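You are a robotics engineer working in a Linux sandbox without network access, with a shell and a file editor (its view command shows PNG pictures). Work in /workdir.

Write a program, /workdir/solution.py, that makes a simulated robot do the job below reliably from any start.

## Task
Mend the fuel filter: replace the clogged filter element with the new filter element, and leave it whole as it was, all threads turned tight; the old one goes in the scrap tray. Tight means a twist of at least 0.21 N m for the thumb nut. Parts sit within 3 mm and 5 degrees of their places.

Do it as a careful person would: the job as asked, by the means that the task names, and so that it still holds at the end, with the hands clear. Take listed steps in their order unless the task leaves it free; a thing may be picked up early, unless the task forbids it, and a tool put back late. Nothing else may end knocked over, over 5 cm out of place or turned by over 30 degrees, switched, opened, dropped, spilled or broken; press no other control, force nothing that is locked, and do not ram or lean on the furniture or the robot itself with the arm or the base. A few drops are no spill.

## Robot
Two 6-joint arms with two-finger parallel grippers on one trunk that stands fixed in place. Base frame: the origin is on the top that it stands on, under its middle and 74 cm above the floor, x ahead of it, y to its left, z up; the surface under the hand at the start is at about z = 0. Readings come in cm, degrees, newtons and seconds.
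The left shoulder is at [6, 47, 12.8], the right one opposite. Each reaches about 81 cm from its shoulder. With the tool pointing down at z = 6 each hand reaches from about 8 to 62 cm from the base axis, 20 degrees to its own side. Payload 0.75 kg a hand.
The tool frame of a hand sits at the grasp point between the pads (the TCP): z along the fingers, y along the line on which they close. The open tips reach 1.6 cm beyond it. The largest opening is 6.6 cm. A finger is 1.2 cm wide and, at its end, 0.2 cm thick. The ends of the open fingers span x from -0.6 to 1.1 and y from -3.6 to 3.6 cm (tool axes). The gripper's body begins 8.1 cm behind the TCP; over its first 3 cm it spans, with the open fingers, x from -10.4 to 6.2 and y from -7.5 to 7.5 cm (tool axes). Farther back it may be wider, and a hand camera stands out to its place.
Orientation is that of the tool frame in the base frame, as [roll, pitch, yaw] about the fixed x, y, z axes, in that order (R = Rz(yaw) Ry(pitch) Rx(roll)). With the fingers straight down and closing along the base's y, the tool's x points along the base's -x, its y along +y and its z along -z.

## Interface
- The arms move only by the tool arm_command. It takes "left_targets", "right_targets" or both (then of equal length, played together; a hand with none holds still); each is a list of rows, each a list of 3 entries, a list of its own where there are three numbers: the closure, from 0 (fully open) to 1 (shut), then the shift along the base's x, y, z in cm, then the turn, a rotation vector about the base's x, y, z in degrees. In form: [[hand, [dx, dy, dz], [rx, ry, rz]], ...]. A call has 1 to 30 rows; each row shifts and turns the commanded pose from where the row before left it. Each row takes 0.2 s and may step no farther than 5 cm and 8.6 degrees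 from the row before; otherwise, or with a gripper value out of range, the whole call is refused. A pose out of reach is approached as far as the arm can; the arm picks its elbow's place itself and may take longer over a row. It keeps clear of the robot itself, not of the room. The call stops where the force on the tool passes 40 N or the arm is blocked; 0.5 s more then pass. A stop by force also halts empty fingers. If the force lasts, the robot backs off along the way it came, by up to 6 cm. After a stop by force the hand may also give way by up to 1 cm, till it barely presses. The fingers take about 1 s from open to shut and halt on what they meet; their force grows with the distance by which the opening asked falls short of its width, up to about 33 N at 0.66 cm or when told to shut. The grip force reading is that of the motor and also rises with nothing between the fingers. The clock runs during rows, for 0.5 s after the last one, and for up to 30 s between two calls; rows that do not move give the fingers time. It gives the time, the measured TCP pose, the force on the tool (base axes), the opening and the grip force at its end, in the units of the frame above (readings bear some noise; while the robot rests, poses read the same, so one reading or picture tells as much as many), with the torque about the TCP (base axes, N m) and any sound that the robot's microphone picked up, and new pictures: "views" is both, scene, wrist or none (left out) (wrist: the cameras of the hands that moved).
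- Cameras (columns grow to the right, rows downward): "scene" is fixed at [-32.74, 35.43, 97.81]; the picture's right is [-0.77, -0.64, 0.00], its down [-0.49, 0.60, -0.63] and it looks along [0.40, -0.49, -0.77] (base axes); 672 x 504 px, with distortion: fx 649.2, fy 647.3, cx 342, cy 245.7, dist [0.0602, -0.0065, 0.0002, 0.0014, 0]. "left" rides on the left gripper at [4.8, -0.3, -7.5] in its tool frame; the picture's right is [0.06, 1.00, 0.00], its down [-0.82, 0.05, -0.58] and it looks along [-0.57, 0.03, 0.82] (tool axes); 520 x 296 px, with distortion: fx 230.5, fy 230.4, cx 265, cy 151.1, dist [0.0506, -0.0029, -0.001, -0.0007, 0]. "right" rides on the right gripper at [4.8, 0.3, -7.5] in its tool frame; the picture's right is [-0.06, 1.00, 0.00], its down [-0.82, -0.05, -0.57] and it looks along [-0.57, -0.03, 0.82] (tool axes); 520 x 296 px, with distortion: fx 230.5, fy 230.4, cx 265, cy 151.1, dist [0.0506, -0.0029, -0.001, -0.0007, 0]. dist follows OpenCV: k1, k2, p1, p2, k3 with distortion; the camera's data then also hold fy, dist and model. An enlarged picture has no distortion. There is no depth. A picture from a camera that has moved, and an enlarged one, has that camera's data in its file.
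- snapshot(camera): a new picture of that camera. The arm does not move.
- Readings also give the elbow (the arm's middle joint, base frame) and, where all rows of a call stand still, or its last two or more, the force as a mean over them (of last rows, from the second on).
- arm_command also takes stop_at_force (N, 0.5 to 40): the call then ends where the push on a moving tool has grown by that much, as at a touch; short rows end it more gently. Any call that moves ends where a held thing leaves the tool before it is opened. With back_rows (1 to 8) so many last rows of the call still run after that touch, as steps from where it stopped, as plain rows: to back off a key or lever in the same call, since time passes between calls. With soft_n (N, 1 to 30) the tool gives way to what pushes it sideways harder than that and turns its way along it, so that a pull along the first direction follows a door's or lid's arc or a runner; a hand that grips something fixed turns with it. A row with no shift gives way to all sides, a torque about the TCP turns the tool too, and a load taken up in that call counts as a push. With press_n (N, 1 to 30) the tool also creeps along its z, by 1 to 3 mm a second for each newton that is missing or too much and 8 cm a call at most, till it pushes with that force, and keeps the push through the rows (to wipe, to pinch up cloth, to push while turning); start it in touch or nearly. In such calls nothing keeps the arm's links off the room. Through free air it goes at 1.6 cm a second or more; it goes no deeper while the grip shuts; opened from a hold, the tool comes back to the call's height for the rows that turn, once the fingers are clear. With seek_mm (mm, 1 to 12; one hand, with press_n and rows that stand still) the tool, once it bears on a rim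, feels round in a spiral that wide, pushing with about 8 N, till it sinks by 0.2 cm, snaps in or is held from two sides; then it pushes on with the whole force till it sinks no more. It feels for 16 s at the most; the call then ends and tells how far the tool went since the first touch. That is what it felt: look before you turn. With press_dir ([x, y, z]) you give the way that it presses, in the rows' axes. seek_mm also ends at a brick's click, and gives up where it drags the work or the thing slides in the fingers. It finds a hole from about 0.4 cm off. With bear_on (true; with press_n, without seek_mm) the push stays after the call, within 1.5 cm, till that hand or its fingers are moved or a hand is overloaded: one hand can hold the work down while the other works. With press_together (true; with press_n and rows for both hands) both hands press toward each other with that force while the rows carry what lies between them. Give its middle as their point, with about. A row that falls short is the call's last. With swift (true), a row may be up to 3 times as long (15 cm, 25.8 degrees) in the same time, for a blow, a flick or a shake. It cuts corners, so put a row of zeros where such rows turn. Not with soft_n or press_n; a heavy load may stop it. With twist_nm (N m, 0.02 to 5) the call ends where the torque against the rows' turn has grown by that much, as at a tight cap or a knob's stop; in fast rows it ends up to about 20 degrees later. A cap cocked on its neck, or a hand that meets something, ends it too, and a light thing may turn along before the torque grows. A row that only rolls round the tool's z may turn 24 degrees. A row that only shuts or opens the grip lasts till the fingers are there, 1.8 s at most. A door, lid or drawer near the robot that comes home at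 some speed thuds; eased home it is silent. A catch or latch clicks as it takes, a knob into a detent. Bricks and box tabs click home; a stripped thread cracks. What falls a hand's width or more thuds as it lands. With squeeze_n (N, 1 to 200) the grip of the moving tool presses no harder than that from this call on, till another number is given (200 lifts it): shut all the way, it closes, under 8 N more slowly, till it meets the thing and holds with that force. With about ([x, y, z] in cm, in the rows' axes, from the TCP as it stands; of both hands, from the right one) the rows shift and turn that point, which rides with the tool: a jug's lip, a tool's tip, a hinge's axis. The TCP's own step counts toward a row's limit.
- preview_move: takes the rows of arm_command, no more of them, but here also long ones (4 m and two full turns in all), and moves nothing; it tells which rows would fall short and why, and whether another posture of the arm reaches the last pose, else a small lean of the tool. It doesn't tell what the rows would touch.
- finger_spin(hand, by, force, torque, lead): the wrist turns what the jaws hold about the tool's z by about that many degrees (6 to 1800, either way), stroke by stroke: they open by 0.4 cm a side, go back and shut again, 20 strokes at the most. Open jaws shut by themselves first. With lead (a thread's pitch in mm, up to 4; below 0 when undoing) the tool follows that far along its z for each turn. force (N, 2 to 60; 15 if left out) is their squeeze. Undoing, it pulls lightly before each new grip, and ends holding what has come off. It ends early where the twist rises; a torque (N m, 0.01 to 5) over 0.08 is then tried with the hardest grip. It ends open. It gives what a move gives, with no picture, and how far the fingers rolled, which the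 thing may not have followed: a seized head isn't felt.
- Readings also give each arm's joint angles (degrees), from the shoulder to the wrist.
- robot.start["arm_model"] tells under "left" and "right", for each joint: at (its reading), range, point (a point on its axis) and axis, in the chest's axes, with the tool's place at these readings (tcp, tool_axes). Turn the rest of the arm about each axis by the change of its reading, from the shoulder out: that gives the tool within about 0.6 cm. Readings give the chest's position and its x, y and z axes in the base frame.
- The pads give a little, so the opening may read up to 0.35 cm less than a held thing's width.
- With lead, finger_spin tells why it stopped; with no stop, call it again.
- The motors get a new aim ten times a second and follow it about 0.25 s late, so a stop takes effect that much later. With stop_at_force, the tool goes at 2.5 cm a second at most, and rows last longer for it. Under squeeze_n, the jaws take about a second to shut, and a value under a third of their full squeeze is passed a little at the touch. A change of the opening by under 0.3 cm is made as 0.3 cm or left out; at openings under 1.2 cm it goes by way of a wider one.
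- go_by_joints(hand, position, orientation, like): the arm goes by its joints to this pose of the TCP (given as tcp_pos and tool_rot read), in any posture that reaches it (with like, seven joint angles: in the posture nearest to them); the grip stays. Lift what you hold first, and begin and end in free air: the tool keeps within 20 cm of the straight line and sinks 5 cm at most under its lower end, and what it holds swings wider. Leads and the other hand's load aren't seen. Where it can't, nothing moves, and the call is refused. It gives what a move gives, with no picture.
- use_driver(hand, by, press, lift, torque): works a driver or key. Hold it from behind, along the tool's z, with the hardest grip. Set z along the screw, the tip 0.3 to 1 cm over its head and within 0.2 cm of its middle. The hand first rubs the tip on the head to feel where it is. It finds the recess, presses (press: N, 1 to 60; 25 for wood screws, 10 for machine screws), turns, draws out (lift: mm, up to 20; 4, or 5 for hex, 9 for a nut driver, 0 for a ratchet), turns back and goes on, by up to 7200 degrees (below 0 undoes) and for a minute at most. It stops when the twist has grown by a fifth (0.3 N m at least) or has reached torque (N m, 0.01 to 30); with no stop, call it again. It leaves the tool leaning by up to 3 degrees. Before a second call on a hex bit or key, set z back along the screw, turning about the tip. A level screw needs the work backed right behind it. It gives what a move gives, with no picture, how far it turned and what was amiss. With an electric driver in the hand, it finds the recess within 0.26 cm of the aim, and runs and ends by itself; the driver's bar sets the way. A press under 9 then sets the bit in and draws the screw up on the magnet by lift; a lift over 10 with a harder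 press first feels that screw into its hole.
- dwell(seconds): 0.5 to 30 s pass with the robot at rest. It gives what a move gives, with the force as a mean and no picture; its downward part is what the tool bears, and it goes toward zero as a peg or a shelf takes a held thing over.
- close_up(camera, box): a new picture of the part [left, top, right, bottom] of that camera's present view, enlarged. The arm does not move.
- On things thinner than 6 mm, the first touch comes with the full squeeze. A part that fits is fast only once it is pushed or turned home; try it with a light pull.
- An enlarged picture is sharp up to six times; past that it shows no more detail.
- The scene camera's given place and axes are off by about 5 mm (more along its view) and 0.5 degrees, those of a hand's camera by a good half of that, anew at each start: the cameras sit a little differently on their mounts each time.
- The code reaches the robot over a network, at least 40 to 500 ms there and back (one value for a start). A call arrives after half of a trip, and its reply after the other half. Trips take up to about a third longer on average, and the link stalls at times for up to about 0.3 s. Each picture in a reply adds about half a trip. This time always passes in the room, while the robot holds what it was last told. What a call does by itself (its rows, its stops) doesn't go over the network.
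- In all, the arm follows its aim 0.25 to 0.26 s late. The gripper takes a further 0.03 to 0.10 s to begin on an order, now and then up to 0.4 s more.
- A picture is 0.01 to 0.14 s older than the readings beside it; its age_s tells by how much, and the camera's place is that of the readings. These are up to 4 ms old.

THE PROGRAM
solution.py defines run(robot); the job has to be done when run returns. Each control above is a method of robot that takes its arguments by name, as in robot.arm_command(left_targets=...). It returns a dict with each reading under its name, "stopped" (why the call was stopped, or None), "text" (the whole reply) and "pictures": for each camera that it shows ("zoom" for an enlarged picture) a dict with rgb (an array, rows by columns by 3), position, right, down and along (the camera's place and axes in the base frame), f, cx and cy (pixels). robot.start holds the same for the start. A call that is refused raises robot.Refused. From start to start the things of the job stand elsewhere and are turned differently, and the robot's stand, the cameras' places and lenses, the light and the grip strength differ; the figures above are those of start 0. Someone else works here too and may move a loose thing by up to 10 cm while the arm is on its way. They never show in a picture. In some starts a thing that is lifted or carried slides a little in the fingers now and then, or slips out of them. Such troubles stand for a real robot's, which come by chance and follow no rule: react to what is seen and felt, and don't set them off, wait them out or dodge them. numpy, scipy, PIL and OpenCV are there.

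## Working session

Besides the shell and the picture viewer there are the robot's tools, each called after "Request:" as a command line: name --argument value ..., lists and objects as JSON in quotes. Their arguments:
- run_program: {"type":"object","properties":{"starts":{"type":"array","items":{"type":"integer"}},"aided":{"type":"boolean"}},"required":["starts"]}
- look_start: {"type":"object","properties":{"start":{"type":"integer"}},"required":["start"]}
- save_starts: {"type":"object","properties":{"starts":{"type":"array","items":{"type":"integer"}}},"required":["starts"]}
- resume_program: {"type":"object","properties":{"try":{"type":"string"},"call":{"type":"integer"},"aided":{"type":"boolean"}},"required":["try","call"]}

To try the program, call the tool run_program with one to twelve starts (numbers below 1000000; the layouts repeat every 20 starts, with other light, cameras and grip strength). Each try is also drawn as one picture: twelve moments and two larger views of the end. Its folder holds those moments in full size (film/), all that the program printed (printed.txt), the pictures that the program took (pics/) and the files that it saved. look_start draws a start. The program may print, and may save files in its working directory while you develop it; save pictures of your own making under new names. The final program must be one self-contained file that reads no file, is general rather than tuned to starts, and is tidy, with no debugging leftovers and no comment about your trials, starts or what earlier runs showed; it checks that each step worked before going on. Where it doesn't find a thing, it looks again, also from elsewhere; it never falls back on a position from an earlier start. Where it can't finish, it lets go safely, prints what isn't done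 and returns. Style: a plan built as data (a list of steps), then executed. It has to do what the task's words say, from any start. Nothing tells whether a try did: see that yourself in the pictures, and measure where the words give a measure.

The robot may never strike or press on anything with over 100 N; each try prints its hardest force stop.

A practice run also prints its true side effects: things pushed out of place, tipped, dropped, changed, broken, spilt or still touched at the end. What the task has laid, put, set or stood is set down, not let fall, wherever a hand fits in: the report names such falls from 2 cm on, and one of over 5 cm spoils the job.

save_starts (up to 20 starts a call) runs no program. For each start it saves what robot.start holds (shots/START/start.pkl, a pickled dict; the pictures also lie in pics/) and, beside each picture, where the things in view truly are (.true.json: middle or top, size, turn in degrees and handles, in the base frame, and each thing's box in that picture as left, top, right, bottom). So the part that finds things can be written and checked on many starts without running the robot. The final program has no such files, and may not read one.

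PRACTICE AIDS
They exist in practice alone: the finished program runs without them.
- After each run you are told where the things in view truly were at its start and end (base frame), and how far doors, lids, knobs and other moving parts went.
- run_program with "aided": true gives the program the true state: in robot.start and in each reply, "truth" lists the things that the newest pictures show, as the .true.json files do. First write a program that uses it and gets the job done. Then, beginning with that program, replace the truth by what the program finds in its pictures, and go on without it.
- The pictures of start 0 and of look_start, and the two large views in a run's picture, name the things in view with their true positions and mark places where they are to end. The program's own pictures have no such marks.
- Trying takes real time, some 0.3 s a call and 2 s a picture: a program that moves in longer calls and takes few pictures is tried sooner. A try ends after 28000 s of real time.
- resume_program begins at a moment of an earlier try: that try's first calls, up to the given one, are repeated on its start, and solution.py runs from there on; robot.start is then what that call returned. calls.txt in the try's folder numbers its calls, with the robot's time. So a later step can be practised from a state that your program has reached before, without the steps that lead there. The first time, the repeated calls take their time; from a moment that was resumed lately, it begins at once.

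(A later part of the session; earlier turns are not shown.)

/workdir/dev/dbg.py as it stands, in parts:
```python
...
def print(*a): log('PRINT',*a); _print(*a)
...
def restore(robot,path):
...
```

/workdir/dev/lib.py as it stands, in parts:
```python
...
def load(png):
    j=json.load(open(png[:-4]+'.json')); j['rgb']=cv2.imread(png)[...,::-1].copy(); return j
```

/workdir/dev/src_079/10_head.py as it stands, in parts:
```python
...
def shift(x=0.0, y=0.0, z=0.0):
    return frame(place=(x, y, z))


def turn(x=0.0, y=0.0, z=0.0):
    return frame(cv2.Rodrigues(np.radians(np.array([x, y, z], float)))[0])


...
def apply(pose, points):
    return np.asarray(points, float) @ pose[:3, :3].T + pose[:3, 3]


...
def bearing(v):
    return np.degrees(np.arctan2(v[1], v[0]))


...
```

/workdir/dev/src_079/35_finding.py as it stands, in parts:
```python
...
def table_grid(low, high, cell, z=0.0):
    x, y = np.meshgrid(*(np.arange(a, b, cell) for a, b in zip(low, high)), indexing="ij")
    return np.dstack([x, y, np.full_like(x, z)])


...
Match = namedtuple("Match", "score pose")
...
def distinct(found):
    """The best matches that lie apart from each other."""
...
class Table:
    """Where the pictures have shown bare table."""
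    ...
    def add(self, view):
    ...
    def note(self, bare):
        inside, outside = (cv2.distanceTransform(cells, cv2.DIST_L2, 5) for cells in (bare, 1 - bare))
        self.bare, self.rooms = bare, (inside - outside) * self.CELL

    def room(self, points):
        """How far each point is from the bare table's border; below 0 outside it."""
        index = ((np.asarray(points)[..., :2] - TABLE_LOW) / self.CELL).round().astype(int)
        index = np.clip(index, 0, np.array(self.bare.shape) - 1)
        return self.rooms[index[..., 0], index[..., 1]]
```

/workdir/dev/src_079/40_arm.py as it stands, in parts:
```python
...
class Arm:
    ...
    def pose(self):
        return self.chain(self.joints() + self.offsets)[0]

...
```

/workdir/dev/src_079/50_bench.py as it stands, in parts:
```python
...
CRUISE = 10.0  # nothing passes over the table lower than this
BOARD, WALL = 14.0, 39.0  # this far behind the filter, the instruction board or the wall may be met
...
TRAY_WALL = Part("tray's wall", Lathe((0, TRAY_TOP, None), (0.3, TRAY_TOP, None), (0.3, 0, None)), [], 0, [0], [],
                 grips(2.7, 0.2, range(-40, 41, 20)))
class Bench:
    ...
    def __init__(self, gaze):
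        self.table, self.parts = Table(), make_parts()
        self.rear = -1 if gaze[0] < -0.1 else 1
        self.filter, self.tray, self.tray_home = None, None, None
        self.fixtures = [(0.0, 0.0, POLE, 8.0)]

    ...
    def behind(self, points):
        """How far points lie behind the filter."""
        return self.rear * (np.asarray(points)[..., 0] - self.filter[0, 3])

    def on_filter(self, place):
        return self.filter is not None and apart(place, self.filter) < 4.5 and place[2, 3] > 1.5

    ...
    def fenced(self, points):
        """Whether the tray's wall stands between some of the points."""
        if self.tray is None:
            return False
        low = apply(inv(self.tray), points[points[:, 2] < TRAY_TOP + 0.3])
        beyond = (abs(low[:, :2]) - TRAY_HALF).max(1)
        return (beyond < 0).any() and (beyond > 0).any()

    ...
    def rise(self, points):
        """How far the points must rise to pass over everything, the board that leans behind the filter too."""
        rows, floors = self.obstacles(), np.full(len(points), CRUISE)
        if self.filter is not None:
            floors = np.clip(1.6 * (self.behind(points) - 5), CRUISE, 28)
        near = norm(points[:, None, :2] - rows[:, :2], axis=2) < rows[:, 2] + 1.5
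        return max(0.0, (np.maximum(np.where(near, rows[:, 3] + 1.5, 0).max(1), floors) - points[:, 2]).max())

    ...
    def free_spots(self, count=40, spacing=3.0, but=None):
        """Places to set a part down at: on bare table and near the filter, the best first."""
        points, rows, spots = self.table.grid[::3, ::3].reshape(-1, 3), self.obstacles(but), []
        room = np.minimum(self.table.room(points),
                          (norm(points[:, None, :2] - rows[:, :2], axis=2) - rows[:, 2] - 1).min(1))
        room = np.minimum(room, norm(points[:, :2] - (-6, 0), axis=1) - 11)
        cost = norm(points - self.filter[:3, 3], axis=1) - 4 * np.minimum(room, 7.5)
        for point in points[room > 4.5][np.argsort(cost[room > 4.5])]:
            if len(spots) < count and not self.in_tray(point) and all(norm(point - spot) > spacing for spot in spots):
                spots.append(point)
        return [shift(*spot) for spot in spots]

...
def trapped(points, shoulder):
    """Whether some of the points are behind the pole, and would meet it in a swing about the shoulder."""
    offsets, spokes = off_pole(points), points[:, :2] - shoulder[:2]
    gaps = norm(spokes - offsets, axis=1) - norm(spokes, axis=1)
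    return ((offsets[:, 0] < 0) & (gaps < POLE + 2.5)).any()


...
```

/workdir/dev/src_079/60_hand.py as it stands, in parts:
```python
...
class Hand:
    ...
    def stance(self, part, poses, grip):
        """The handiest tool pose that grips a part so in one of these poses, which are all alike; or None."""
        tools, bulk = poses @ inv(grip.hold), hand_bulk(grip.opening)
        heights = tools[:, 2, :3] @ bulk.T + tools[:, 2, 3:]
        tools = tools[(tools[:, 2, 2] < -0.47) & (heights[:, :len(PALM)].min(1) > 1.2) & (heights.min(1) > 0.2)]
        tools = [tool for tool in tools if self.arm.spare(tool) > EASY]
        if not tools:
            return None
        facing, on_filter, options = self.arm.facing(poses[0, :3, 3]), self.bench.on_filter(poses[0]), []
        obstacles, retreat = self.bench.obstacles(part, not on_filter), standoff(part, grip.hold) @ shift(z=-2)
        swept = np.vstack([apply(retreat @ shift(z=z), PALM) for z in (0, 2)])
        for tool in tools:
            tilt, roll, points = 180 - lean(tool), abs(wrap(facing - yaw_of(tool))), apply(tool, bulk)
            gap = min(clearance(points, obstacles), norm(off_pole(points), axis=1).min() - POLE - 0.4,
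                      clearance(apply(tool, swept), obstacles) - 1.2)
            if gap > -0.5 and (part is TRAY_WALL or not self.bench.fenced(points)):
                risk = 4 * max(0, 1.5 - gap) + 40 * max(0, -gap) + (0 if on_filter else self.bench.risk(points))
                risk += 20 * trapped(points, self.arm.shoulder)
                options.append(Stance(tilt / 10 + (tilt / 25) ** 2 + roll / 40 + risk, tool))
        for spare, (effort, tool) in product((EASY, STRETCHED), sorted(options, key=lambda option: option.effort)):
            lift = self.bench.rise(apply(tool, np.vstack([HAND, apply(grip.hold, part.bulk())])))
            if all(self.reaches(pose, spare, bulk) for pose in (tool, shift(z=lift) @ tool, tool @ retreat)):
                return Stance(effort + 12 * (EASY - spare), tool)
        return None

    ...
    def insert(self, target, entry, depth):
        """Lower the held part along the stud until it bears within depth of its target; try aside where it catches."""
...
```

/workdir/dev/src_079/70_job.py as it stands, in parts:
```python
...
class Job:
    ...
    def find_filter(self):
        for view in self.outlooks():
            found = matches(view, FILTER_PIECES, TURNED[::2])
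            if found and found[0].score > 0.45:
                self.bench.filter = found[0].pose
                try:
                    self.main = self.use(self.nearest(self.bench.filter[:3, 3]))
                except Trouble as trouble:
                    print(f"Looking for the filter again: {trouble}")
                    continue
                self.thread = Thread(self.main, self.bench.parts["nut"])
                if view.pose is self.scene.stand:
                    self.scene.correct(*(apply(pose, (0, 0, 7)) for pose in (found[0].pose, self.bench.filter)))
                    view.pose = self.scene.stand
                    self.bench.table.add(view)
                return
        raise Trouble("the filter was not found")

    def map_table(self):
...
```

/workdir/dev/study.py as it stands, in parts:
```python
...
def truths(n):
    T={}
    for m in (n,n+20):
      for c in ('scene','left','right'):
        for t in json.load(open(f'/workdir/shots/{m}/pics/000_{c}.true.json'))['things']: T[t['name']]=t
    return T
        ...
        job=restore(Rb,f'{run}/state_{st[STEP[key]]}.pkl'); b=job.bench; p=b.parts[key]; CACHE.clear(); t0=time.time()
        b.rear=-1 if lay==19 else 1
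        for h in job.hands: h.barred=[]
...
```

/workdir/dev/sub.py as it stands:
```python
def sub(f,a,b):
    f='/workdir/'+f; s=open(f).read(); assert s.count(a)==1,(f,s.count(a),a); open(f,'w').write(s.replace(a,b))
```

View /workdir/pics/m.png

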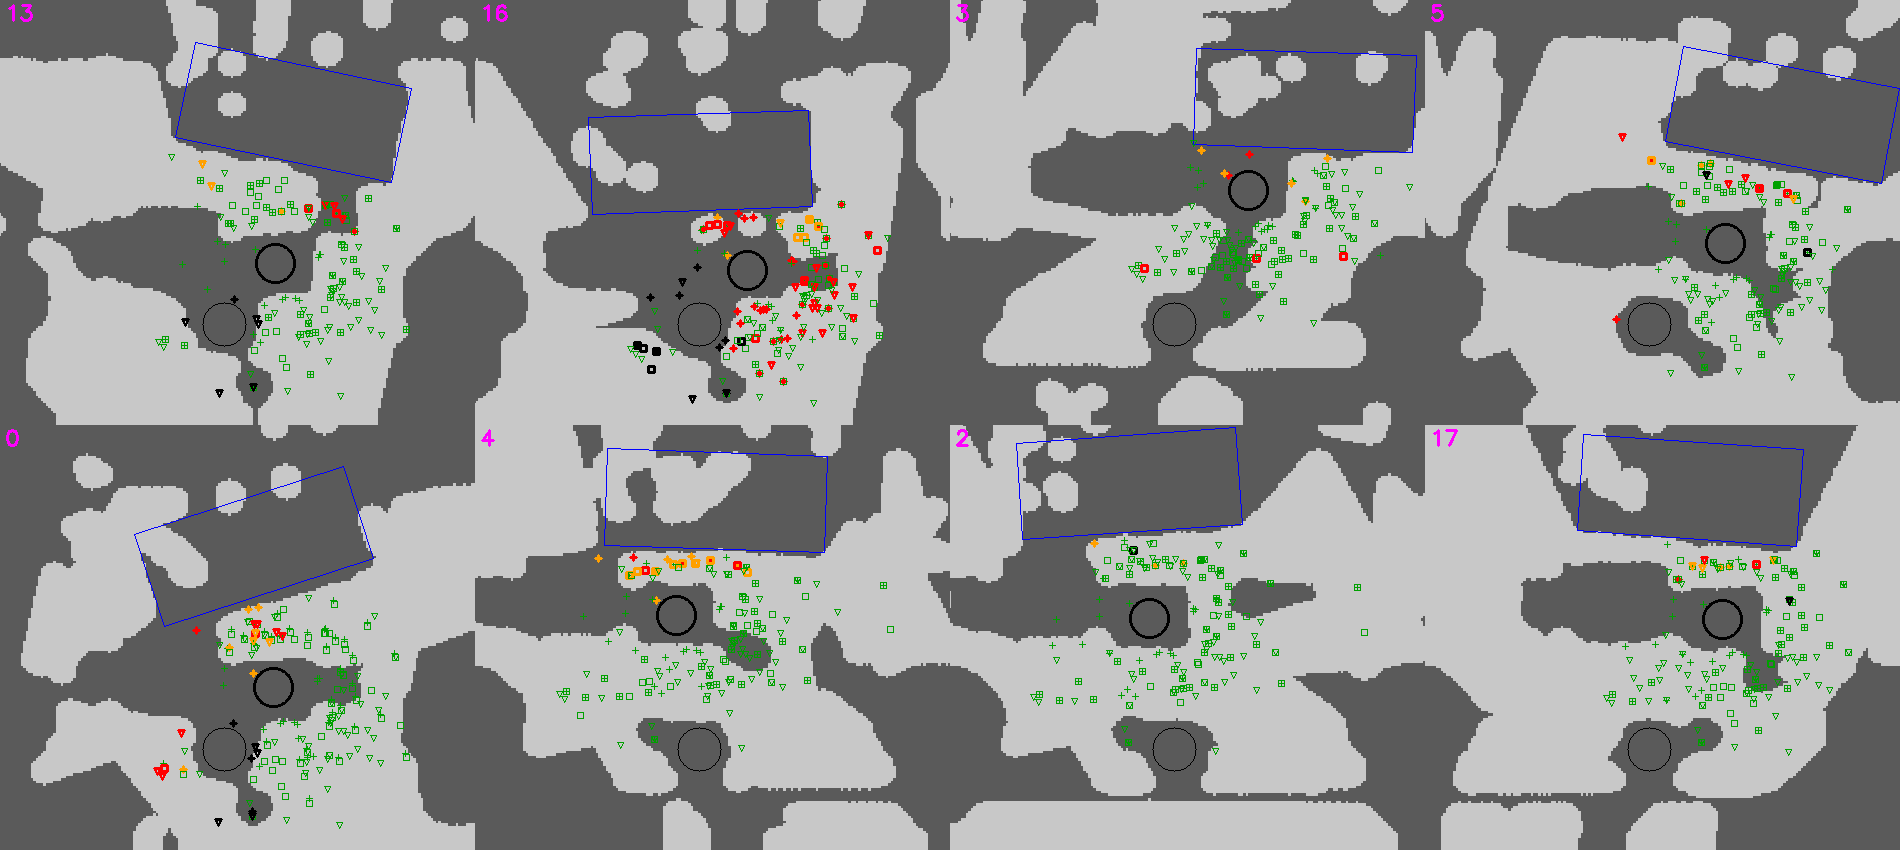

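```bash
cd /workdir && cat > dev/t51.py <<'EOF'
# collect bare maps with the true leaflet
import sys; sys.argv=['x','/workdir/dev/src_079']
exec(open('/workdir/dev/study.py').read().split("if __name__=='__main__'")[0])
out=[]
for run in sorted({os.path.dirname(f) for f in glob.glob('/workdir/runs/*/state_*.pkl')}):
    if int(os.path.basename(run)[:3])<45: continue
    files=sorted(glob.glob(run+'/state_*.pkl'),key=lambda f:int(f.split('_')[-1][:-4]))
    if len(files)<4 or int(files[0].split('_')[-1][:-4])>1: continue
    try: job=restore(Rb,files[2])
    except Exception as e: print(run,e); continue
    n=int(run.split('start')[1]); lay=n%20; T=truths(lay); b=job.bench; L=T.get('leaflet')
    off=b.filter[:2,3]-T['thumb nut']['centre'][:2]
    Lp=shift(*(np.array(L['centre'][:2])+off))@turn(z=L['yaw']) if L else None
    out.append(dict(run=os.path.basename(run),lay=lay,bare=b.table.bare,F=b.filter,Lp=Lp))
pickle.dump(out,open('/workdir/dev/bare.pkl','wb')); print(len(out),sorted(o['lay'] for o in out))
EOF
python3 dev/t51.py; grep -h leaflet runs/080_start8019/*.txt | head; ls shots/19/pics; cat shots/19/pics/000_scene.true.json | head -50
```

```text
102 [0, 0, 0, 0, 0, 0, 0, 0, 1, 1, 1, 1, 1, 1, 1, 1, 2, 2, 2, 2, 2, 2, 2, 3, 3, 3, 3, 4, 4, 4, 4, 5, 5, 5, 5, 5, 5, 5, 6, 6, 6, 6, 6, 6, 7, 7, 7, 8, 8, 8, 8, 8, 9, 9, 9, 10, 10, 10, 11, 11, 11, 11, 11, 11, 11, 12, 12, 12, 12, 12, 13, 13, 13, 13, 13, 14, 14, 14, 15, 15, 16, 16, 16, 16, 17, 17, 17, 17, 18, 18, 19, 19, 19, 19, 19, 19, 19, 19, 19, 19, 19, 19]
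000_left.json
000_left.png
000_left.true.json
000_right.json
000_right.png
000_right.true.json
000_scene.json
000_scene.png
000_scene.true.json
{"time_s": 0.0, "things": [{"name": "new filter element", "centre": [11.2, 18.9, 4.1], "size": [5.4, 5.4, 8.2], "yaw": -102.0, "tilt": 0, "foot_top_z": [0.0, 8.2], "box": [362, 198, 396, 249]}, {"name": "filter cover", "centre": [13.0, 5.0, 9.7], "size": [7.4, 7.4, 5.8], "yaw": 90.0, "tilt": 0, "foot_top_z": [6.8, 12.6], "box": [320, 241, 368, 291]}, {"name": "thumb nut", "centre": [13.0, 5.0, 13.5], "size": [3.2, 3.2, 1.8], "yaw": 90.0, "tilt": 0, "foot_top_z": [12.6, 14.4], "box": [333, 232, 356, 253]}, {"name": "scrap", "top": [10.0, -16.0, 0.4], "size": [14.4, 12.4], "yaw": 90.0}, {"name": "ball bearing", "centre": [36.6, 1.0, 0.7], "size": [4.7, 4.7, 1.4], "yaw": 83.0, "tilt": 0, "foot_top_z": [0.0, 1.4], "box": [452, 370, 487, 404]}, {"name": "scrap tray", "centre": [10.0, -16.0, 1.8], "size": [15.0, 13.0, 3.5], "yaw": 90.0, "tilt": 0, "foot_top_z": [0.0, 3.5], "box": [174, 321, 313, 454]}, {"name": "valve pack", "centre": [10.6, -31.0, 1.1], "size": [7.0, 3.6, 2.2], "yaw": 0.0, "tilt": 0, "foot_top_z": [0.0, 2.2], "box": [143, 449, 208, 508]}]}
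```

```bash
cd /workdir && cat > dev/t52.py <<'EOF'
import sys; sys.argv=['x','/workdir/dev/src_079']
exec(open('/workdir/dev/study.py').read().split("if __name__=='__main__'")[0])
D=pickle.load(open('/workdir/dev/bare.pkl','rb'))
def find_board(table,F,rear):
    cells=table_grid((-3,-24),(7.1,24.1),1.0).reshape(-1,3)
    inside=(cells[:,0]>0)&(abs(cells[:,1])<21.5)
    w=np.where(inside,-1.0,1.0)
    spots=F[:3,3]+rear*table_grid((6,-24),(30,24.1),1.0).reshape(-1,3)
    best=(-1e9,None)
    for yaw in range(-24,25,3):
        R=turn(z=yaw+90-90*rear)
        sc=np.clip(table.room(spots[:,None]+apply(R,cells)),-1,1)@w
        if sc.max()>best[0]: best=(sc.max()/1,shift(*spots[sc.argmax()][:2])@R)
    return best[0]/len(cells),best[1]
ims=[]; seen=set()
for d in sorted(D,key=lambda d:d['lay']):
    t=Table(); t.note(d['bare']); rear=-1 if d['lay']==19 else 1; t0=time.time()
    s,P=find_board(t,d['F'],rear); dt=time.time()-t0
    if d['Lp'] is not None:
        Tp=d['Lp']@shift(0,-9.65)@turn(z=90); e=inv(Tp)@P
        print(d['lay'],d['run'],f'{s:.2f} ahead {e[0,3]:.1f} side {e[1,3]:.1f} yaw {bearing(e[:3,0]):.0f}  {dt:.2f}s', '<<<' if abs(e[0,3])>1.5 or abs(e[1,3])>3 or abs(bearing(e[:3,0]))>4 else '')
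    else: print(d['lay'],d['run'],f'{s:.2f}',P[:2,3].round(1),bearing(P[:3,0]).round())
    if d['lay'] in seen: continue
    seen.add(d['lay'])
    g=table_grid((-25,-55),(70,45),0.25); room=t.room(g.reshape(-1,3)).reshape(g.shape[:2])
    im=cv2.cvtColor(np.where(room>0,200,90).astype(np.uint8),cv2.COLOR_GRAY2BGR)
    px=lambda p:(int((p[1]+55)/0.25),int((p[0]+25)/0.25))
    for Q,col in ((P,(0,0,255)),)+(((Tp,(255,0,0)),) if d['Lp'] is not None else ()):
        cv2.polylines(im,[np.array([px(p) for p in apply(Q,[(0,-21,0),(0,21,0),(19.3,21,0),(19.3,-21,0)])])],True,col,1)
    cv2.circle(im,px(d['F'][:3,3]),15,(0,0,0),2)
    im=np.ascontiguousarray(im[::-1,::-1]); cv2.putText(im,str(d['lay']),(5,20),0,.7,(255,0,255),2); ims.append(im)
cv2.imwrite('/workdir/pics/m.png',np.vstack([np.hstack(ims[k:k+5]) for k in range(0,20,5)]))
EOF
python3 dev/t52.py
```

```text
0 045_start40 0.70 ahead -1.7 side -1.6 yaw 0  0.49s <<<
0 049_start3000 0.69 ahead -1.7 side -1.6 yaw 0  0.44s <<<
0 053_start0 0.71 ahead -2.0 side 0.6 yaw 0  0.45s <<<
0 054_start0 0.71 ahead -2.3 side -0.3 yaw 0  0.46s <<<
0 057_start3020 0.71 ahead -1.4 side -0.6 yaw 0  0.45s 
0 061_start3100 0.69 ahead -2.0 side -2.5 yaw 0  0.45s <<<
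0 066_start3120 0.69 ahead -1.7 side -1.6 yaw 0  0.46s <<<
0 077_start3200 0.69 ahead -1.7 side -1.6 yaw 0  0.47s <<<
1 045_start241 0.86 ahead -1.4 side -1.3 yaw 1  0.47s 
1 049_start3001 0.85 ahead -1.4 side -1.3 yaw 1  0.47s 
1 053_start1 0.87 ahead -1.5 side -0.3 yaw 1  0.48s 
1 054_start1 0.87 ahead -1.5 side -0.3 yaw 1  0.51s 
1 057_start241 0.87 ahead -1.5 side -0.3 yaw 1  0.47s 
1 057_start3021 0.88 ahead -1.5 side 0.7 yaw 1  0.48s <<<
1 061_start3101 0.83 ahead -1.6 side 1.7 yaw 1  0.47s <<<
1 073_start3121 0.86 ahead -1.4 side -1.3 yaw 1  0.47s 
2 049_start3002 0.67 ahead -1.5 side -1.3 yaw -1  0.48s 
2 057_start3022 0.67 ahead -1.7 side -4.3 yaw 2  0.45s <<<
2 059_start4002 0.67 ahead -1.8 side -6.3 yaw 2  0.43s <<<
2 060_start4002 0.68 ahead -1.7 side -5.3 yaw 2  0.42s <<<
2 061_start3102 0.67 ahead -1.7 side -4.3 yaw 2  0.43s <<<
2 073_start3122 0.69 ahead -1.0 side -9.4 yaw 5  0.44s <<<
2 078_start3202 0.67 ahead -1.8 side -6.3 yaw 2  0.45s <<<
3 049_start3003 0.59 ahead 2.4 side 6.1 yaw -19  0.42s <<<
3 057_start3023 0.57 ahead -1.3 side -1.1 yaw 2  0.45s 
3 061_start3103 0.58 ahead -2.3 side -2.1 yaw 5  0.45s <<<
3 066_start3123 0.57 ahead -2.3 side -2.1 yaw 5  0.44s <<<
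4 049_start3004 0.81 ahead -1.2 side -3.4 yaw 2  0.44s <<<
4 057_start3024 0.76 ahead -1.2 side -3.4 yaw 2  0.47s <<<
4 061_start3104 0.81 ahead -1.2 side -5.4 yaw 2  0.49s <<<
4 073_start3124 0.77 ahead -1.2 side -4.4 yaw 2  0.48s <<<
5 049_start3005 0.86 ahead -1.4 side 0.2 yaw 2  0.48s 
5 057_start225 0.84 ahead -1.8 side 2.2 yaw -1  0.49s <<<
5 057_start3025 0.84 ahead -1.8 side 2.2 yaw -1  0.48s <<<
5 059_start4005 0.84 ahead -1.8 side 2.2 yaw -1  0.46s <<<
5 060_start4005 0.83 ahead -1.8 side 2.2 yaw -1  0.42s <<<
5 061_start3105 0.86 ahead -1.6 side 1.2 yaw -1  0.47s <<<
5 077_start3205 0.84 ahead -1.6 side 1.2 yaw -1  0.45s <<<
6 045_start226 0.78 ahead -1.5 side -3.6 yaw 1  0.45s <<<
6 047_start2006 0.79 ahead -1.5 side -3.6 yaw 1  0.45s <<<
6 049_start3006 0.79 ahead -1.6 side -4.6 yaw 4  0.44s <<<
6 057_start3026 0.79 ahead -0.7 side -5.7 yaw 4  0.44s <<<
6 061_start3106 0.79 ahead -1.5 side -3.6 yaw 1  0.43s <<<
6 066_start3126 0.79 ahead -0.7 side -5.7 yaw 4  0.45s <<<
7 049_start3007 0.87 ahead -1.3 side -0.9 yaw 2  0.46s 
7 061_start3107 0.84 ahead -1.5 side -1.8 yaw 2  0.41s <<<
7 073_start3127 0.83 ahead -1.8 side 1.3 yaw -1  0.43s <<<
8 045_start228 0.72 ahead -1.8 side 3.1 yaw 0  0.46s <<<
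8 049_start3008 0.71 ahead -1.7 side 3.1 yaw 0  0.47s <<<
8 061_start3108 0.74 ahead -1.8 side 3.1 yaw -3  0.46s <<<
8 066_start3128 0.76 ahead -1.8 side 2.1 yaw 0  0.44s <<<
8 078_start3208 0.73 ahead -1.7 side 2.1 yaw 0  0.42s <<<
9 049_start3009 0.82 ahead -2.1 side 0.8 yaw 0  0.43s <<<
9 061_start3109 0.81 ahead -2.1 side -0.2 yaw 0  0.43s <<<
9 073_start3129 0.83 ahead -2.1 side -0.2 yaw -3  0.43s <<<
10 049_start3010 0.82 ahead -2.6 side -1.6 yaw 2  0.43s <<<
10 061_start3110 0.87 ahead -1.6 side -1.5 yaw 2  0.42s <<<
10 073_start3130 0.88 ahead -1.7 side -0.5 yaw 2  0.43s <<<
11 045_start211 0.88 ahead -0.8 side -0.5 yaw 2  0.43s 
11 045_start231 0.86 ahead -1.7 side 0.6 yaw -1  0.44s <<<
11 049_start3011 0.87 ahead -1.7 side 0.6 yaw 2  0.44s <<<
11 050_start3031 0.88 ahead -1.7 side 0.6 yaw -1  0.45s <<<
11 061_start3111 0.87 ahead -1.7 side 0.6 yaw 2  0.47s <<<
11 073_start3131 0.86 ahead -1.8 side -0.4 yaw 2  0.50s <<<
11 077_start3211 0.84 ahead -1.7 side 0.6 yaw 2  0.45s <<<
12 050_start3012 0.88 ahead -1.6 side 0.2 yaw -1  0.50s <<<
12 066_start3112 0.88 ahead -1.4 side -0.8 yaw 2  0.49s 
12 070_start6012 0.89 ahead -1.4 side -0.8 yaw 2  0.45s 
12 072_start6012 0.89 ahead -1.4 side -0.8 yaw 2  0.46s 
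12 073_start3132 0.88 ahead -1.6 side 0.2 yaw 2  0.49s <<<
13 045_start213 0.78 ahead -1.9 side 0.3 yaw 0  0.42s <<<
13 050_start3013 0.75 ahead -1.7 side -0.7 yaw 3  0.43s <<<
13 050_start3033 0.77 ahead -1.9 side 0.3 yaw 0  0.46s <<<
13 066_start3113 0.77 ahead -1.7 side -0.7 yaw 3  0.44s <<<
13 073_start3133 0.75 ahead -1.1 side 1.5 yaw 0  0.45s 
14 050_start3014 0.85 ahead -1.3 side 0.8 yaw -0  0.46s 
14 066_start3114 0.85 ahead -1.8 side -2.3 yaw -0  0.44s <<<
14 078_start3214 0.85 ahead -1.3 side 0.8 yaw -0  0.43s 
15 050_start3015 0.81 ahead -1.3 side 1.0 yaw 1  0.42s 
15 066_start3115 0.83 ahead -1.4 side -0.0 yaw 1  0.48s 
16 045_start216 0.52 ahead -2.1 side -4.0 yaw 1  0.41s <<<
16 050_start3016 0.53 ahead -2.0 side -1.0 yaw 1  0.45s <<<
16 050_start3036 0.50 ahead -2.1 side -4.0 yaw 4  0.46s <<<
16 066_start3116 0.55 ahead 4.0 side -0.2 yaw -23  0.45s <<<
17 050_start3017 0.88 ahead -1.2 side 0.7 yaw -2  0.47s 
17 066_start3117 0.70 ahead -2.1 side -1.3 yaw 1  0.45s <<<
17 076_start7017 0.83 ahead -1.2 side 0.7 yaw -2  0.43s 
17 077_start3217 0.81 ahead -1.3 side 1.7 yaw -2  0.44s 
18 050_start3018 0.83 ahead -1.1 side 0.3 yaw 2  0.44s 
18 066_start3118 0.82 ahead -1.7 side -1.9 yaw 2  0.42s <<<
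19 045_start19 0.69 [-6.2 -2.2] -177.0
19 045_start219 0.66 [-6.3  1.6] -174.0
19 045_start39 0.63 [-6.3 -2.2] -174.0
19 045_start79 0.71 [-6.2 -0.2] -174.0
19 050_start3019 0.59 [-6.2 -1.3] -174.0
19 050_start3039 0.66 [-6.3 -0.2] -174.0
19 057_start3019 0.59 [-6.2 -0.2] -174.0
19 057_start3039 0.66 [-6.3  0.8] -174.0
19 057_start39 0.63 [-6.3 -2.2] -174.0
19 066_start3119 0.58 [-6.4  2.9] -174.0
19 073_start3139 0.56 [-5.2 -2.2] -174.0
19 078_start3219 0.56 [-5.3 -5.1] -171.0
```

View /workdir/pics/m.png

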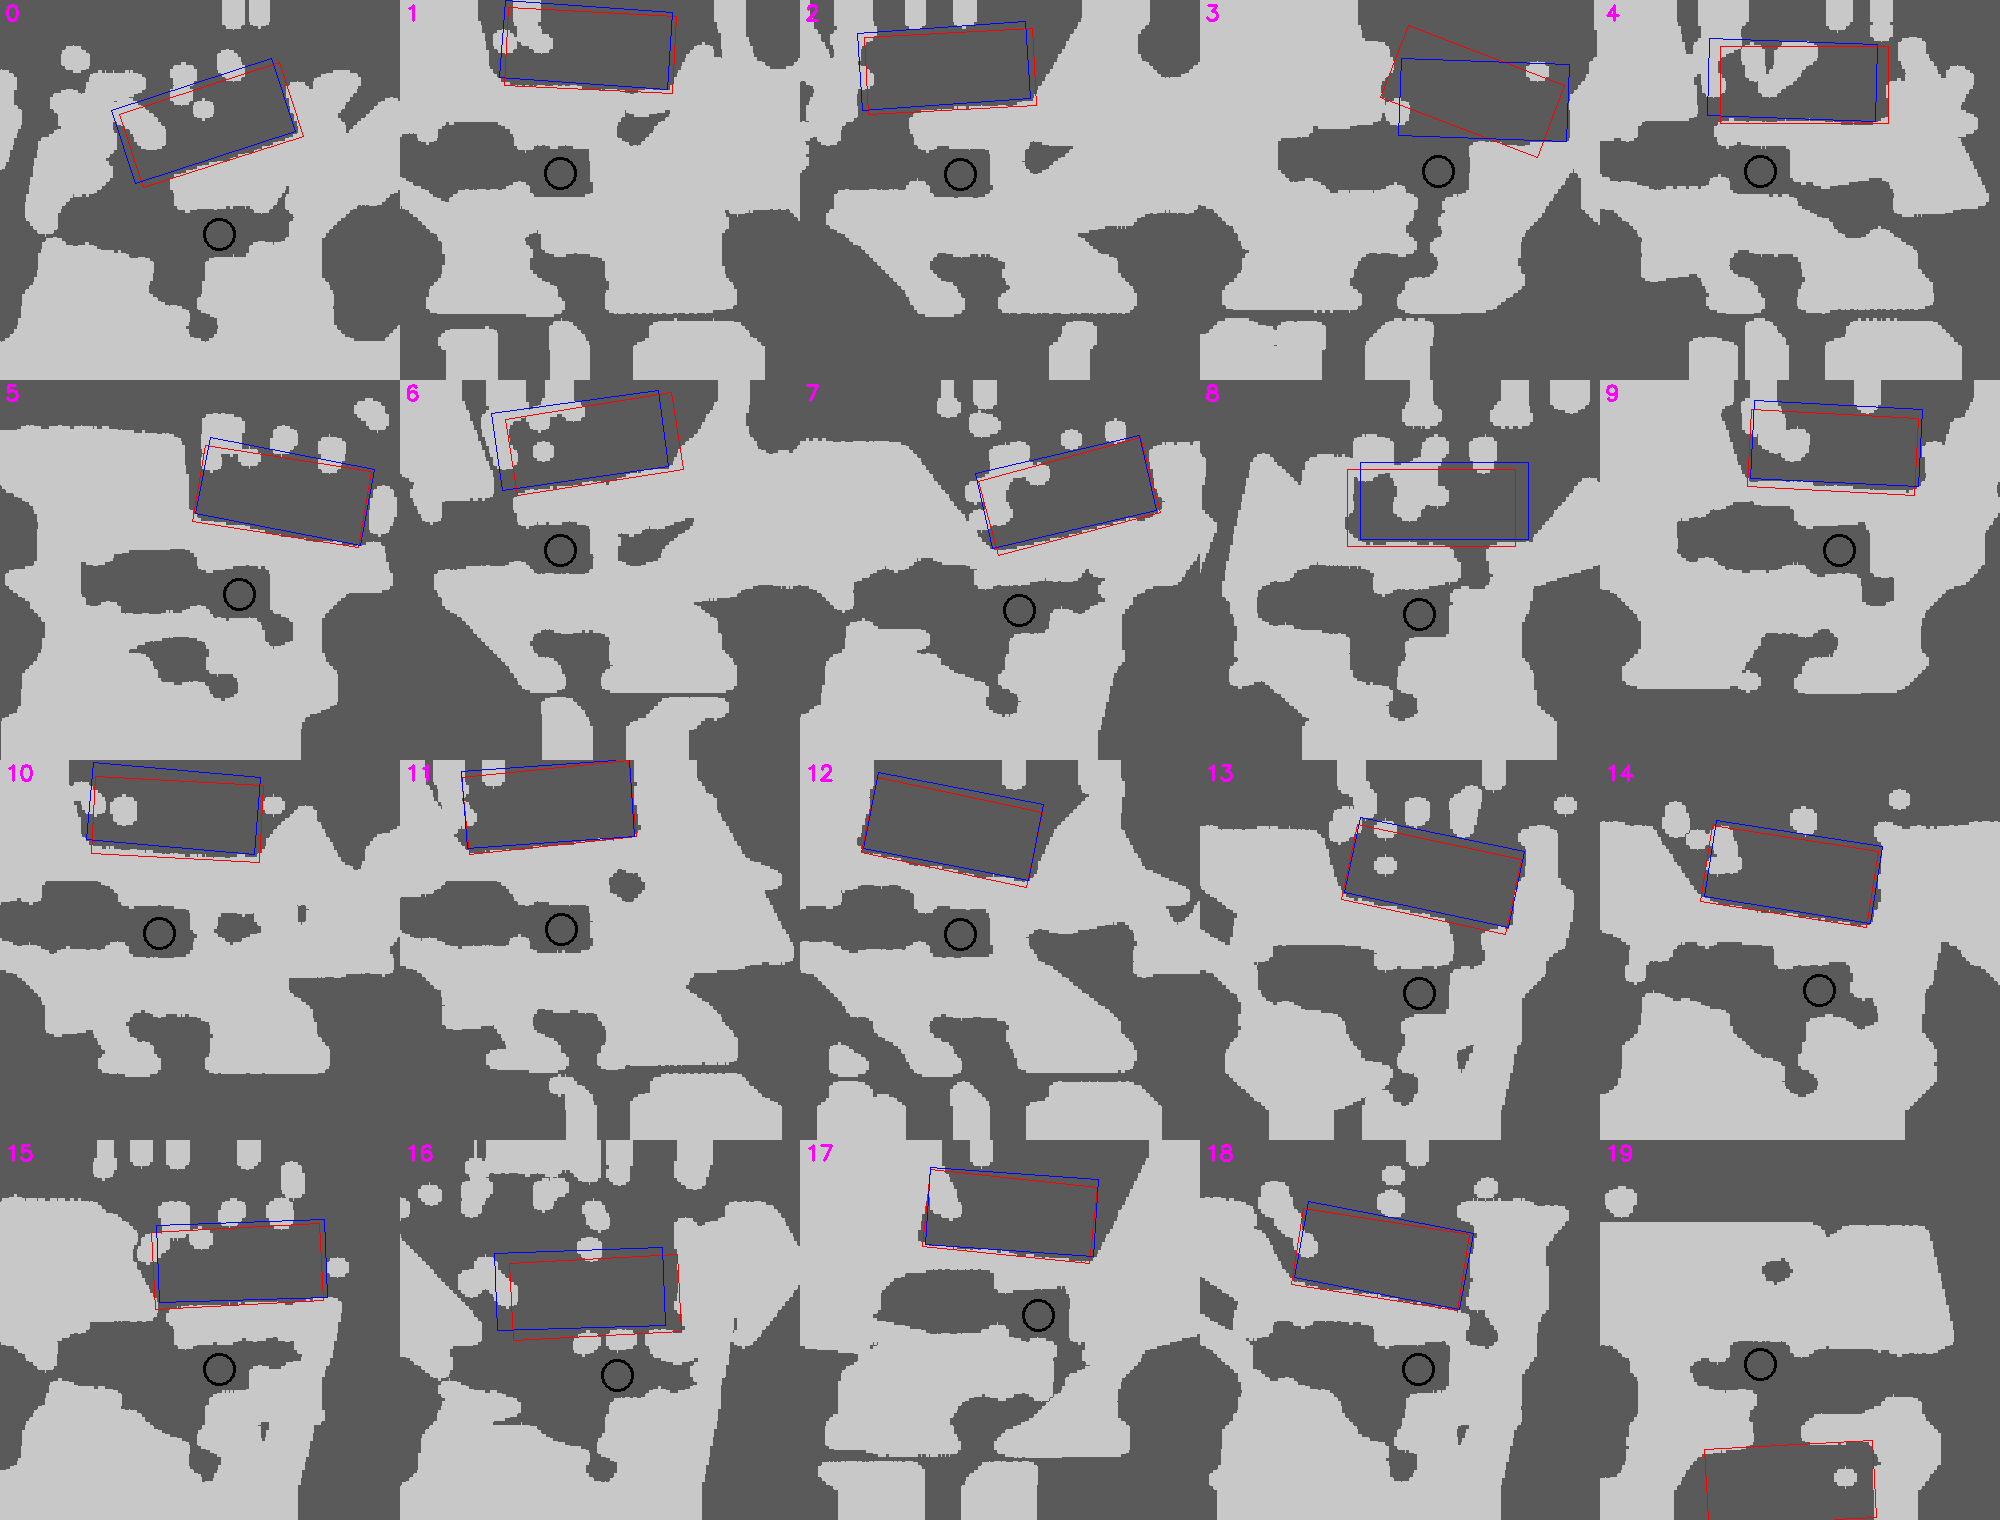

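```bash
cd /workdir && cat > dev/t53.py <<'EOF'
import sys; sys.argv=['x','/workdir/dev/src_079']
exec(open('/workdir/dev/study.py').read().split("if __name__=='__main__'")[0])
D=[d for d in pickle.load(open('/workdir/dev/bare.pkl','rb')) if d['Lp'] is not None]
def find_board(table,F,rear,m,dep,wi,half,ws):
    cells=table_grid((-1.5-m+1,-half+0.5-ws),(dep,half+ws),1.0).reshape(-1,3)
    inside=(cells[:,0]>-1)&(abs(cells[:,1])<half)
    w=np.where(inside,-wi,1.0)
    spots=F[:3,3]+rear*table_grid((7,-22),(28,22.1),1.0).reshape(-1,3)
    best=(-1e9,None)
    for yaw in range(-21,22,3):
        R=turn(z=yaw+90-90*rear)
        sc=np.clip(table.room(spots[:,None]+apply(R,cells)),-1,1)@w
        if sc.max()>best[0]: best=(sc.max()/1,shift(*spots[sc.argmax()][:2])@R)
    return best[1]
for d in D: d['t']=Table(); d['t'].note(d['bare'])
for prm in [(2,3,2,22,2),(2,3,3,22,2),(2,4,2,22,3),(1,3,2,22,2),(2,2,3,22,3),(3,3,3,22,3),(2,5,3,21,2)]:
    E=[]
    for d in D:
        P=find_board(d['t'],d['F'],1,*prm); Tp=d['Lp']@shift(0,-9.65)@turn(z=90); e=inv(Tp)@P
        E.append((e[0,3],e[1,3],bearing(e[:3,0]),d['lay']))
    E=np.array(E); bad=(abs(E[:,0])>1.5)|(abs(E[:,1])>4)|(abs(E[:,2])>5)
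    print(prm,'mean',E[:,:3].mean(0),'sd',E[:,:3].std(0),'max',abs(E[:,:3]).max(0),'bad',E[bad,3].astype(int),flush=True)
EOF
python3 dev/t53.py
```

```text
(2, 3, 2, 22, 2) mean [ 0.19 -0.12  0.5 ] sd [0.35 0.92 1.52] max [0.94 3.06 4.  ] bad []
(2, 3, 3, 22, 2) mean [ 0.36 -0.05  0.6 ] sd [0.32 0.94 1.67] max [1.07 3.06 5.  ] bad [3 3 3]
(2, 4, 2, 22, 3) mean [ 0.2  -0.05  0.37] sd [0.34 0.92 1.6 ] max [0.94 3.06 4.  ] bad []
(1, 3, 2, 22, 2) mean [ 0.27 -0.24  0.63] sd [0.36 1.15 1.54] max [1.07 6.08 4.  ] bad [15]
(2, 2, 3, 22, 3) mean [ 0.38 -0.12  0.6 ] sd [0.32 0.91 1.7 ] max [1.07 3.06 5.  ] bad [3 3 3]
(3, 3, 3, 22, 3) mean [ 0.35 -0.08  0.53] sd [0.33 0.88 1.67] max [1.07 3.06 5.  ] bad [3 3 3]
(2, 5, 3, 21, 2) mean [ 0.28 -0.51  0.87] sd [0.79 1.58 2.58] max [ 7.    4.31 20.  ] bad [ 3  4 16  3]
```

```bash
cd /workdir && grep -n "PALM\|def hand_bulk\|FINGER\b" -A3 src/20_shapes.py | head -60; grep -n "BOARD" src/*.py
```

```text
151:FINGER = np.array([(x * half, y, z) for half, thick, z in ((0.7, 0.25, 1.7), (1.4, 1.2, -1.0), (1.9, 3.2, -4.0))
152-                   for x in (1, -1) for y in (-0.05, thick)])
153-# The bulk behind the fingers: the rail with the camera on its near side, the bracket on its far side, the wrist.
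154:PALM = np.array([(x, y, z) for x in (-2.5, 0, 2.5, 6.5) for y in np.linspace(-7.5, 7.5, 7) for z in (-7, -11)] +
155-                [(x, y, z) for x in (-10.4, -7.8, -5.2) for y in (-3, 0, 3) for z in (-8.1, -11)] +
156-                [(x, y, z) for x in (-4, 0, 4) for y in (-4, 0, 4) for z in (-11, -15, -19, -23)])
157-OPEN_WIDTH = 6.6
--
160:def hand_bulk(opening):
161:    return np.vstack([PALM] + [(FINGER + (0, opening / 2, 0)) * (1, side, 1) for side in (1, -1)])
162-
163-
164-HAND = hand_bulk(OPEN_WIDTH)
src/50_bench.py:7:BOARD, WALL = 14.0, 39.0  # this far behind the filter, the instruction board or the wall may be met
src/70_job.py:116:            good = [match for match in distinct(found) if match.score > 0.4 and bench.behind(match.pose[:3, 3]) < BOARD]
```

```bash
cd /workdir && cat > /tmp/e1.py <<'EOF'
import sys; sys.path.insert(0,'/workdir/dev')
from sub import sub
B='src/50_bench.py'; H='src/60_hand.py'; J='src/70_job.py'
sub(B,'''BOARD, WALL = 14.0, 39.0  # this far behind the filter, the instruction board or the wall may be met
''','''WALL = 39.0  # this far behind the filter, the wall may be met
BOARD, BOARD_SLOPE = np.array([19.3, 21.0, 26.5]), 1.6  # the instruction board's depth, half its width, its height
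''')
sub(B,'''        self.filter, self.tray, self.tray_home = None, None, None
''','''        self.filter, self.board, self.tray, self.tray_home = None, None, None, None
''')
sub(B,'''    def on_filter(self, place):
''','''    def find_board(self):
        """Find the foot of the board that leans behind the filter, as a long straight border of the bare table."""
        cells = table_grid((-2.5, -23.5), (3, 24), 1.0).reshape(-1, 3)
        weights = np.where((cells[:, 0] > -1) & (abs(cells[:, 1]) < BOARD[1] + 1), -2, 1)
        spots = self.filter[:3, 3] * (1, 1, 0) + self.rear * table_grid((7, -22), (28, 23), 1.0).reshape(-1, 3)
        found = []
        for spin in (turn(z=90 - 90 * self.rear + yaw) for yaw in range(-21, 22, 3)):
            scores = np.clip(self.table.room(spots[:, None] + apply(spin, cells)), -1, 1) @ weights
            found.append(Match(scores.max(), shift(*spots[scores.argmax()]) @ spin))
        self.board = max(found, key=lambda match: match.score).pose

    def off_board(self, points):
        """How far each point is from the board; below 0 inside it."""
        points = apply(inv(self.board), points)
        return np.maximum(points[:, 2] / BOARD_SLOPE - points[:, 0], (abs(points) - BOARD).max(1))

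    def on_filter(self, place):
''')
sub(B,'''np.clip(1.6 * (self.behind(points) - 5), CRUISE, 28)''','''np.clip(BOARD_SLOPE * (self.behind(points) - 5), CRUISE, BOARD[2] + 1.5)''')
sub(B,'''        room = np.minimum(self.table.room(points),
                          (norm(points[:, None, :2] - rows[:, :2], axis=2) - rows[:, 2] - 1).min(1))
        room = np.minimum(room, norm(points[:, :2] - (-6, 0), axis=1) - 11)
''','''        room = np.min([self.table.room(points), self.off_board(points) - 4, norm(points - (-6, 0, 0), axis=1) - 11,
                       (norm(points[:, None, :2] - rows[:, :2], axis=2) - rows[:, 2] - 1).min(1)], axis=0)
''')
sub(H,'''            if gap > -0.5 and (part is TRAY_WALL or not self.bench.fenced(points)):
                risk = 4 * max(0, 1.5 - gap) + 40 * max(0, -gap) + (0 if on_filter else self.bench.risk(points))
                risk += 20 * trapped(points, self.arm.shoulder)
''','''            to_board = self.bench.off_board(np.vstack([points, apply(tool, swept)])).min()
            if gap > -0.5 and to_board > -3.5 and (part is TRAY_WALL or not self.bench.fenced(points)):
                risk = 4 * max(0, 1.5 - gap) + 40 * max(0, -gap) + (0 if on_filter else self.bench.risk(points))
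                risk += 8 * max(0, 1 - to_board) + 20 * trapped(points, self.arm.shoulder)
''')
sub(J,'''            self.bench.table.add(view)

    def sees_tray''','''            self.bench.table.add(view)
        self.bench.find_board()

    def sees_tray''')
sub(J,'''            good = [match for match in distinct(found) if match.score > 0.4 and bench.behind(match.pose[:3, 3]) < BOARD]
''','''            good = [match for match in distinct(found) if match.score > 0.4 > (inv(bench.board) @ match.pose)[0, 3]]
''')
EOF
python3 /tmp/e1.py && sed -i 's/^        b.rear=-1 if lay==19 else 1$/        b.rear=-1 if lay==19 else 1\n        if hasattr(b,"find_board"): b.find_board()/' dev/study.py && cat dev/sub.py && (python3 dev/study.py /workdir/src /tmp/b0.pkl 60 13 16 3 5 > /tmp/b0.txt 2>&1 & python3 dev/study.py /workdir/src /tmp/b1.pkl 60 0 4 2 17 > /tmp/b1.txt 2>&1; wait; cat /tmp/b0.txt /tmp/b1.txt)
```

```text
def sub(f,a,b):
    f='/workdir/'+f; s=open(f).read(); assert s.count(a)==1,(f,s.count(a),a); open(f,'w').write(s.replace(a,b))
13 nut 2100222022022220122321013310202210022010X002212223~220122022 41s
13 cover 222100222112200220112220120200222112202222102221121222222221 33s
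13 new 1111111X121211111111111X1121111111111121111X111X1X1111112111 23s
16 nut 210220X~0~2~X0X22331XX1031210X0201002X1~~X2201210~20122111~1 42s
16 cover 001120X201122100022X22212202222212122222X21X2~1211202X102112 28s
16 new 11111X1111111111111111121112111211X111112122111111111X111211 24s
3 nut 210022012221~2131131200221020201201122021222120101112022211X 32s
3 cover 222221222201222020212021210211222200212202212222202210121111 31s
3 new 111111111121111111212111111111121112111111111111111111111111 27s
5 nut 210022~0220222220122230031120222100220102001212~!22011202220 32s
5 cover 22220202222112202112222012020022120222X102221110222221221021 30s
5 new 111122111211X11221221112212121112121111111X12111221112122111 25s
0 nut 210220X2022220X2233101X31020210022010X002122~X22012210222012 41s
0 cover 001221120022011220120002221220222121022120222222221222121220 31s
0 new 11211XX11212111111112X1X211X21X121121112112X11X111X111111112 24s
4 nut 220231121~22221122230~12411140311212211211111~433~01221320!1 37s
4 cover 22200~221222022201220210002222022~122222220222022022212111~1 36s
4 new 111111111111111121121111111111111111211112111111111112121111 28s
2 nut 220231121222221122231124111403211231221112111112243310122132 38s
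2 cover 222002221220022201122021200022222202211102221222X11212220222 35s
2 new 121111111121211111111112111211111111121111111111111111112111 29s
17 nut 210220120222220122130131102022210220220120012122222011202220 32s
17 cover 22200~221122222011220212000222122022111022111021122122210212 30s
17 new 112111111112112111111111112111121121112111111112111X11211111 25s
```

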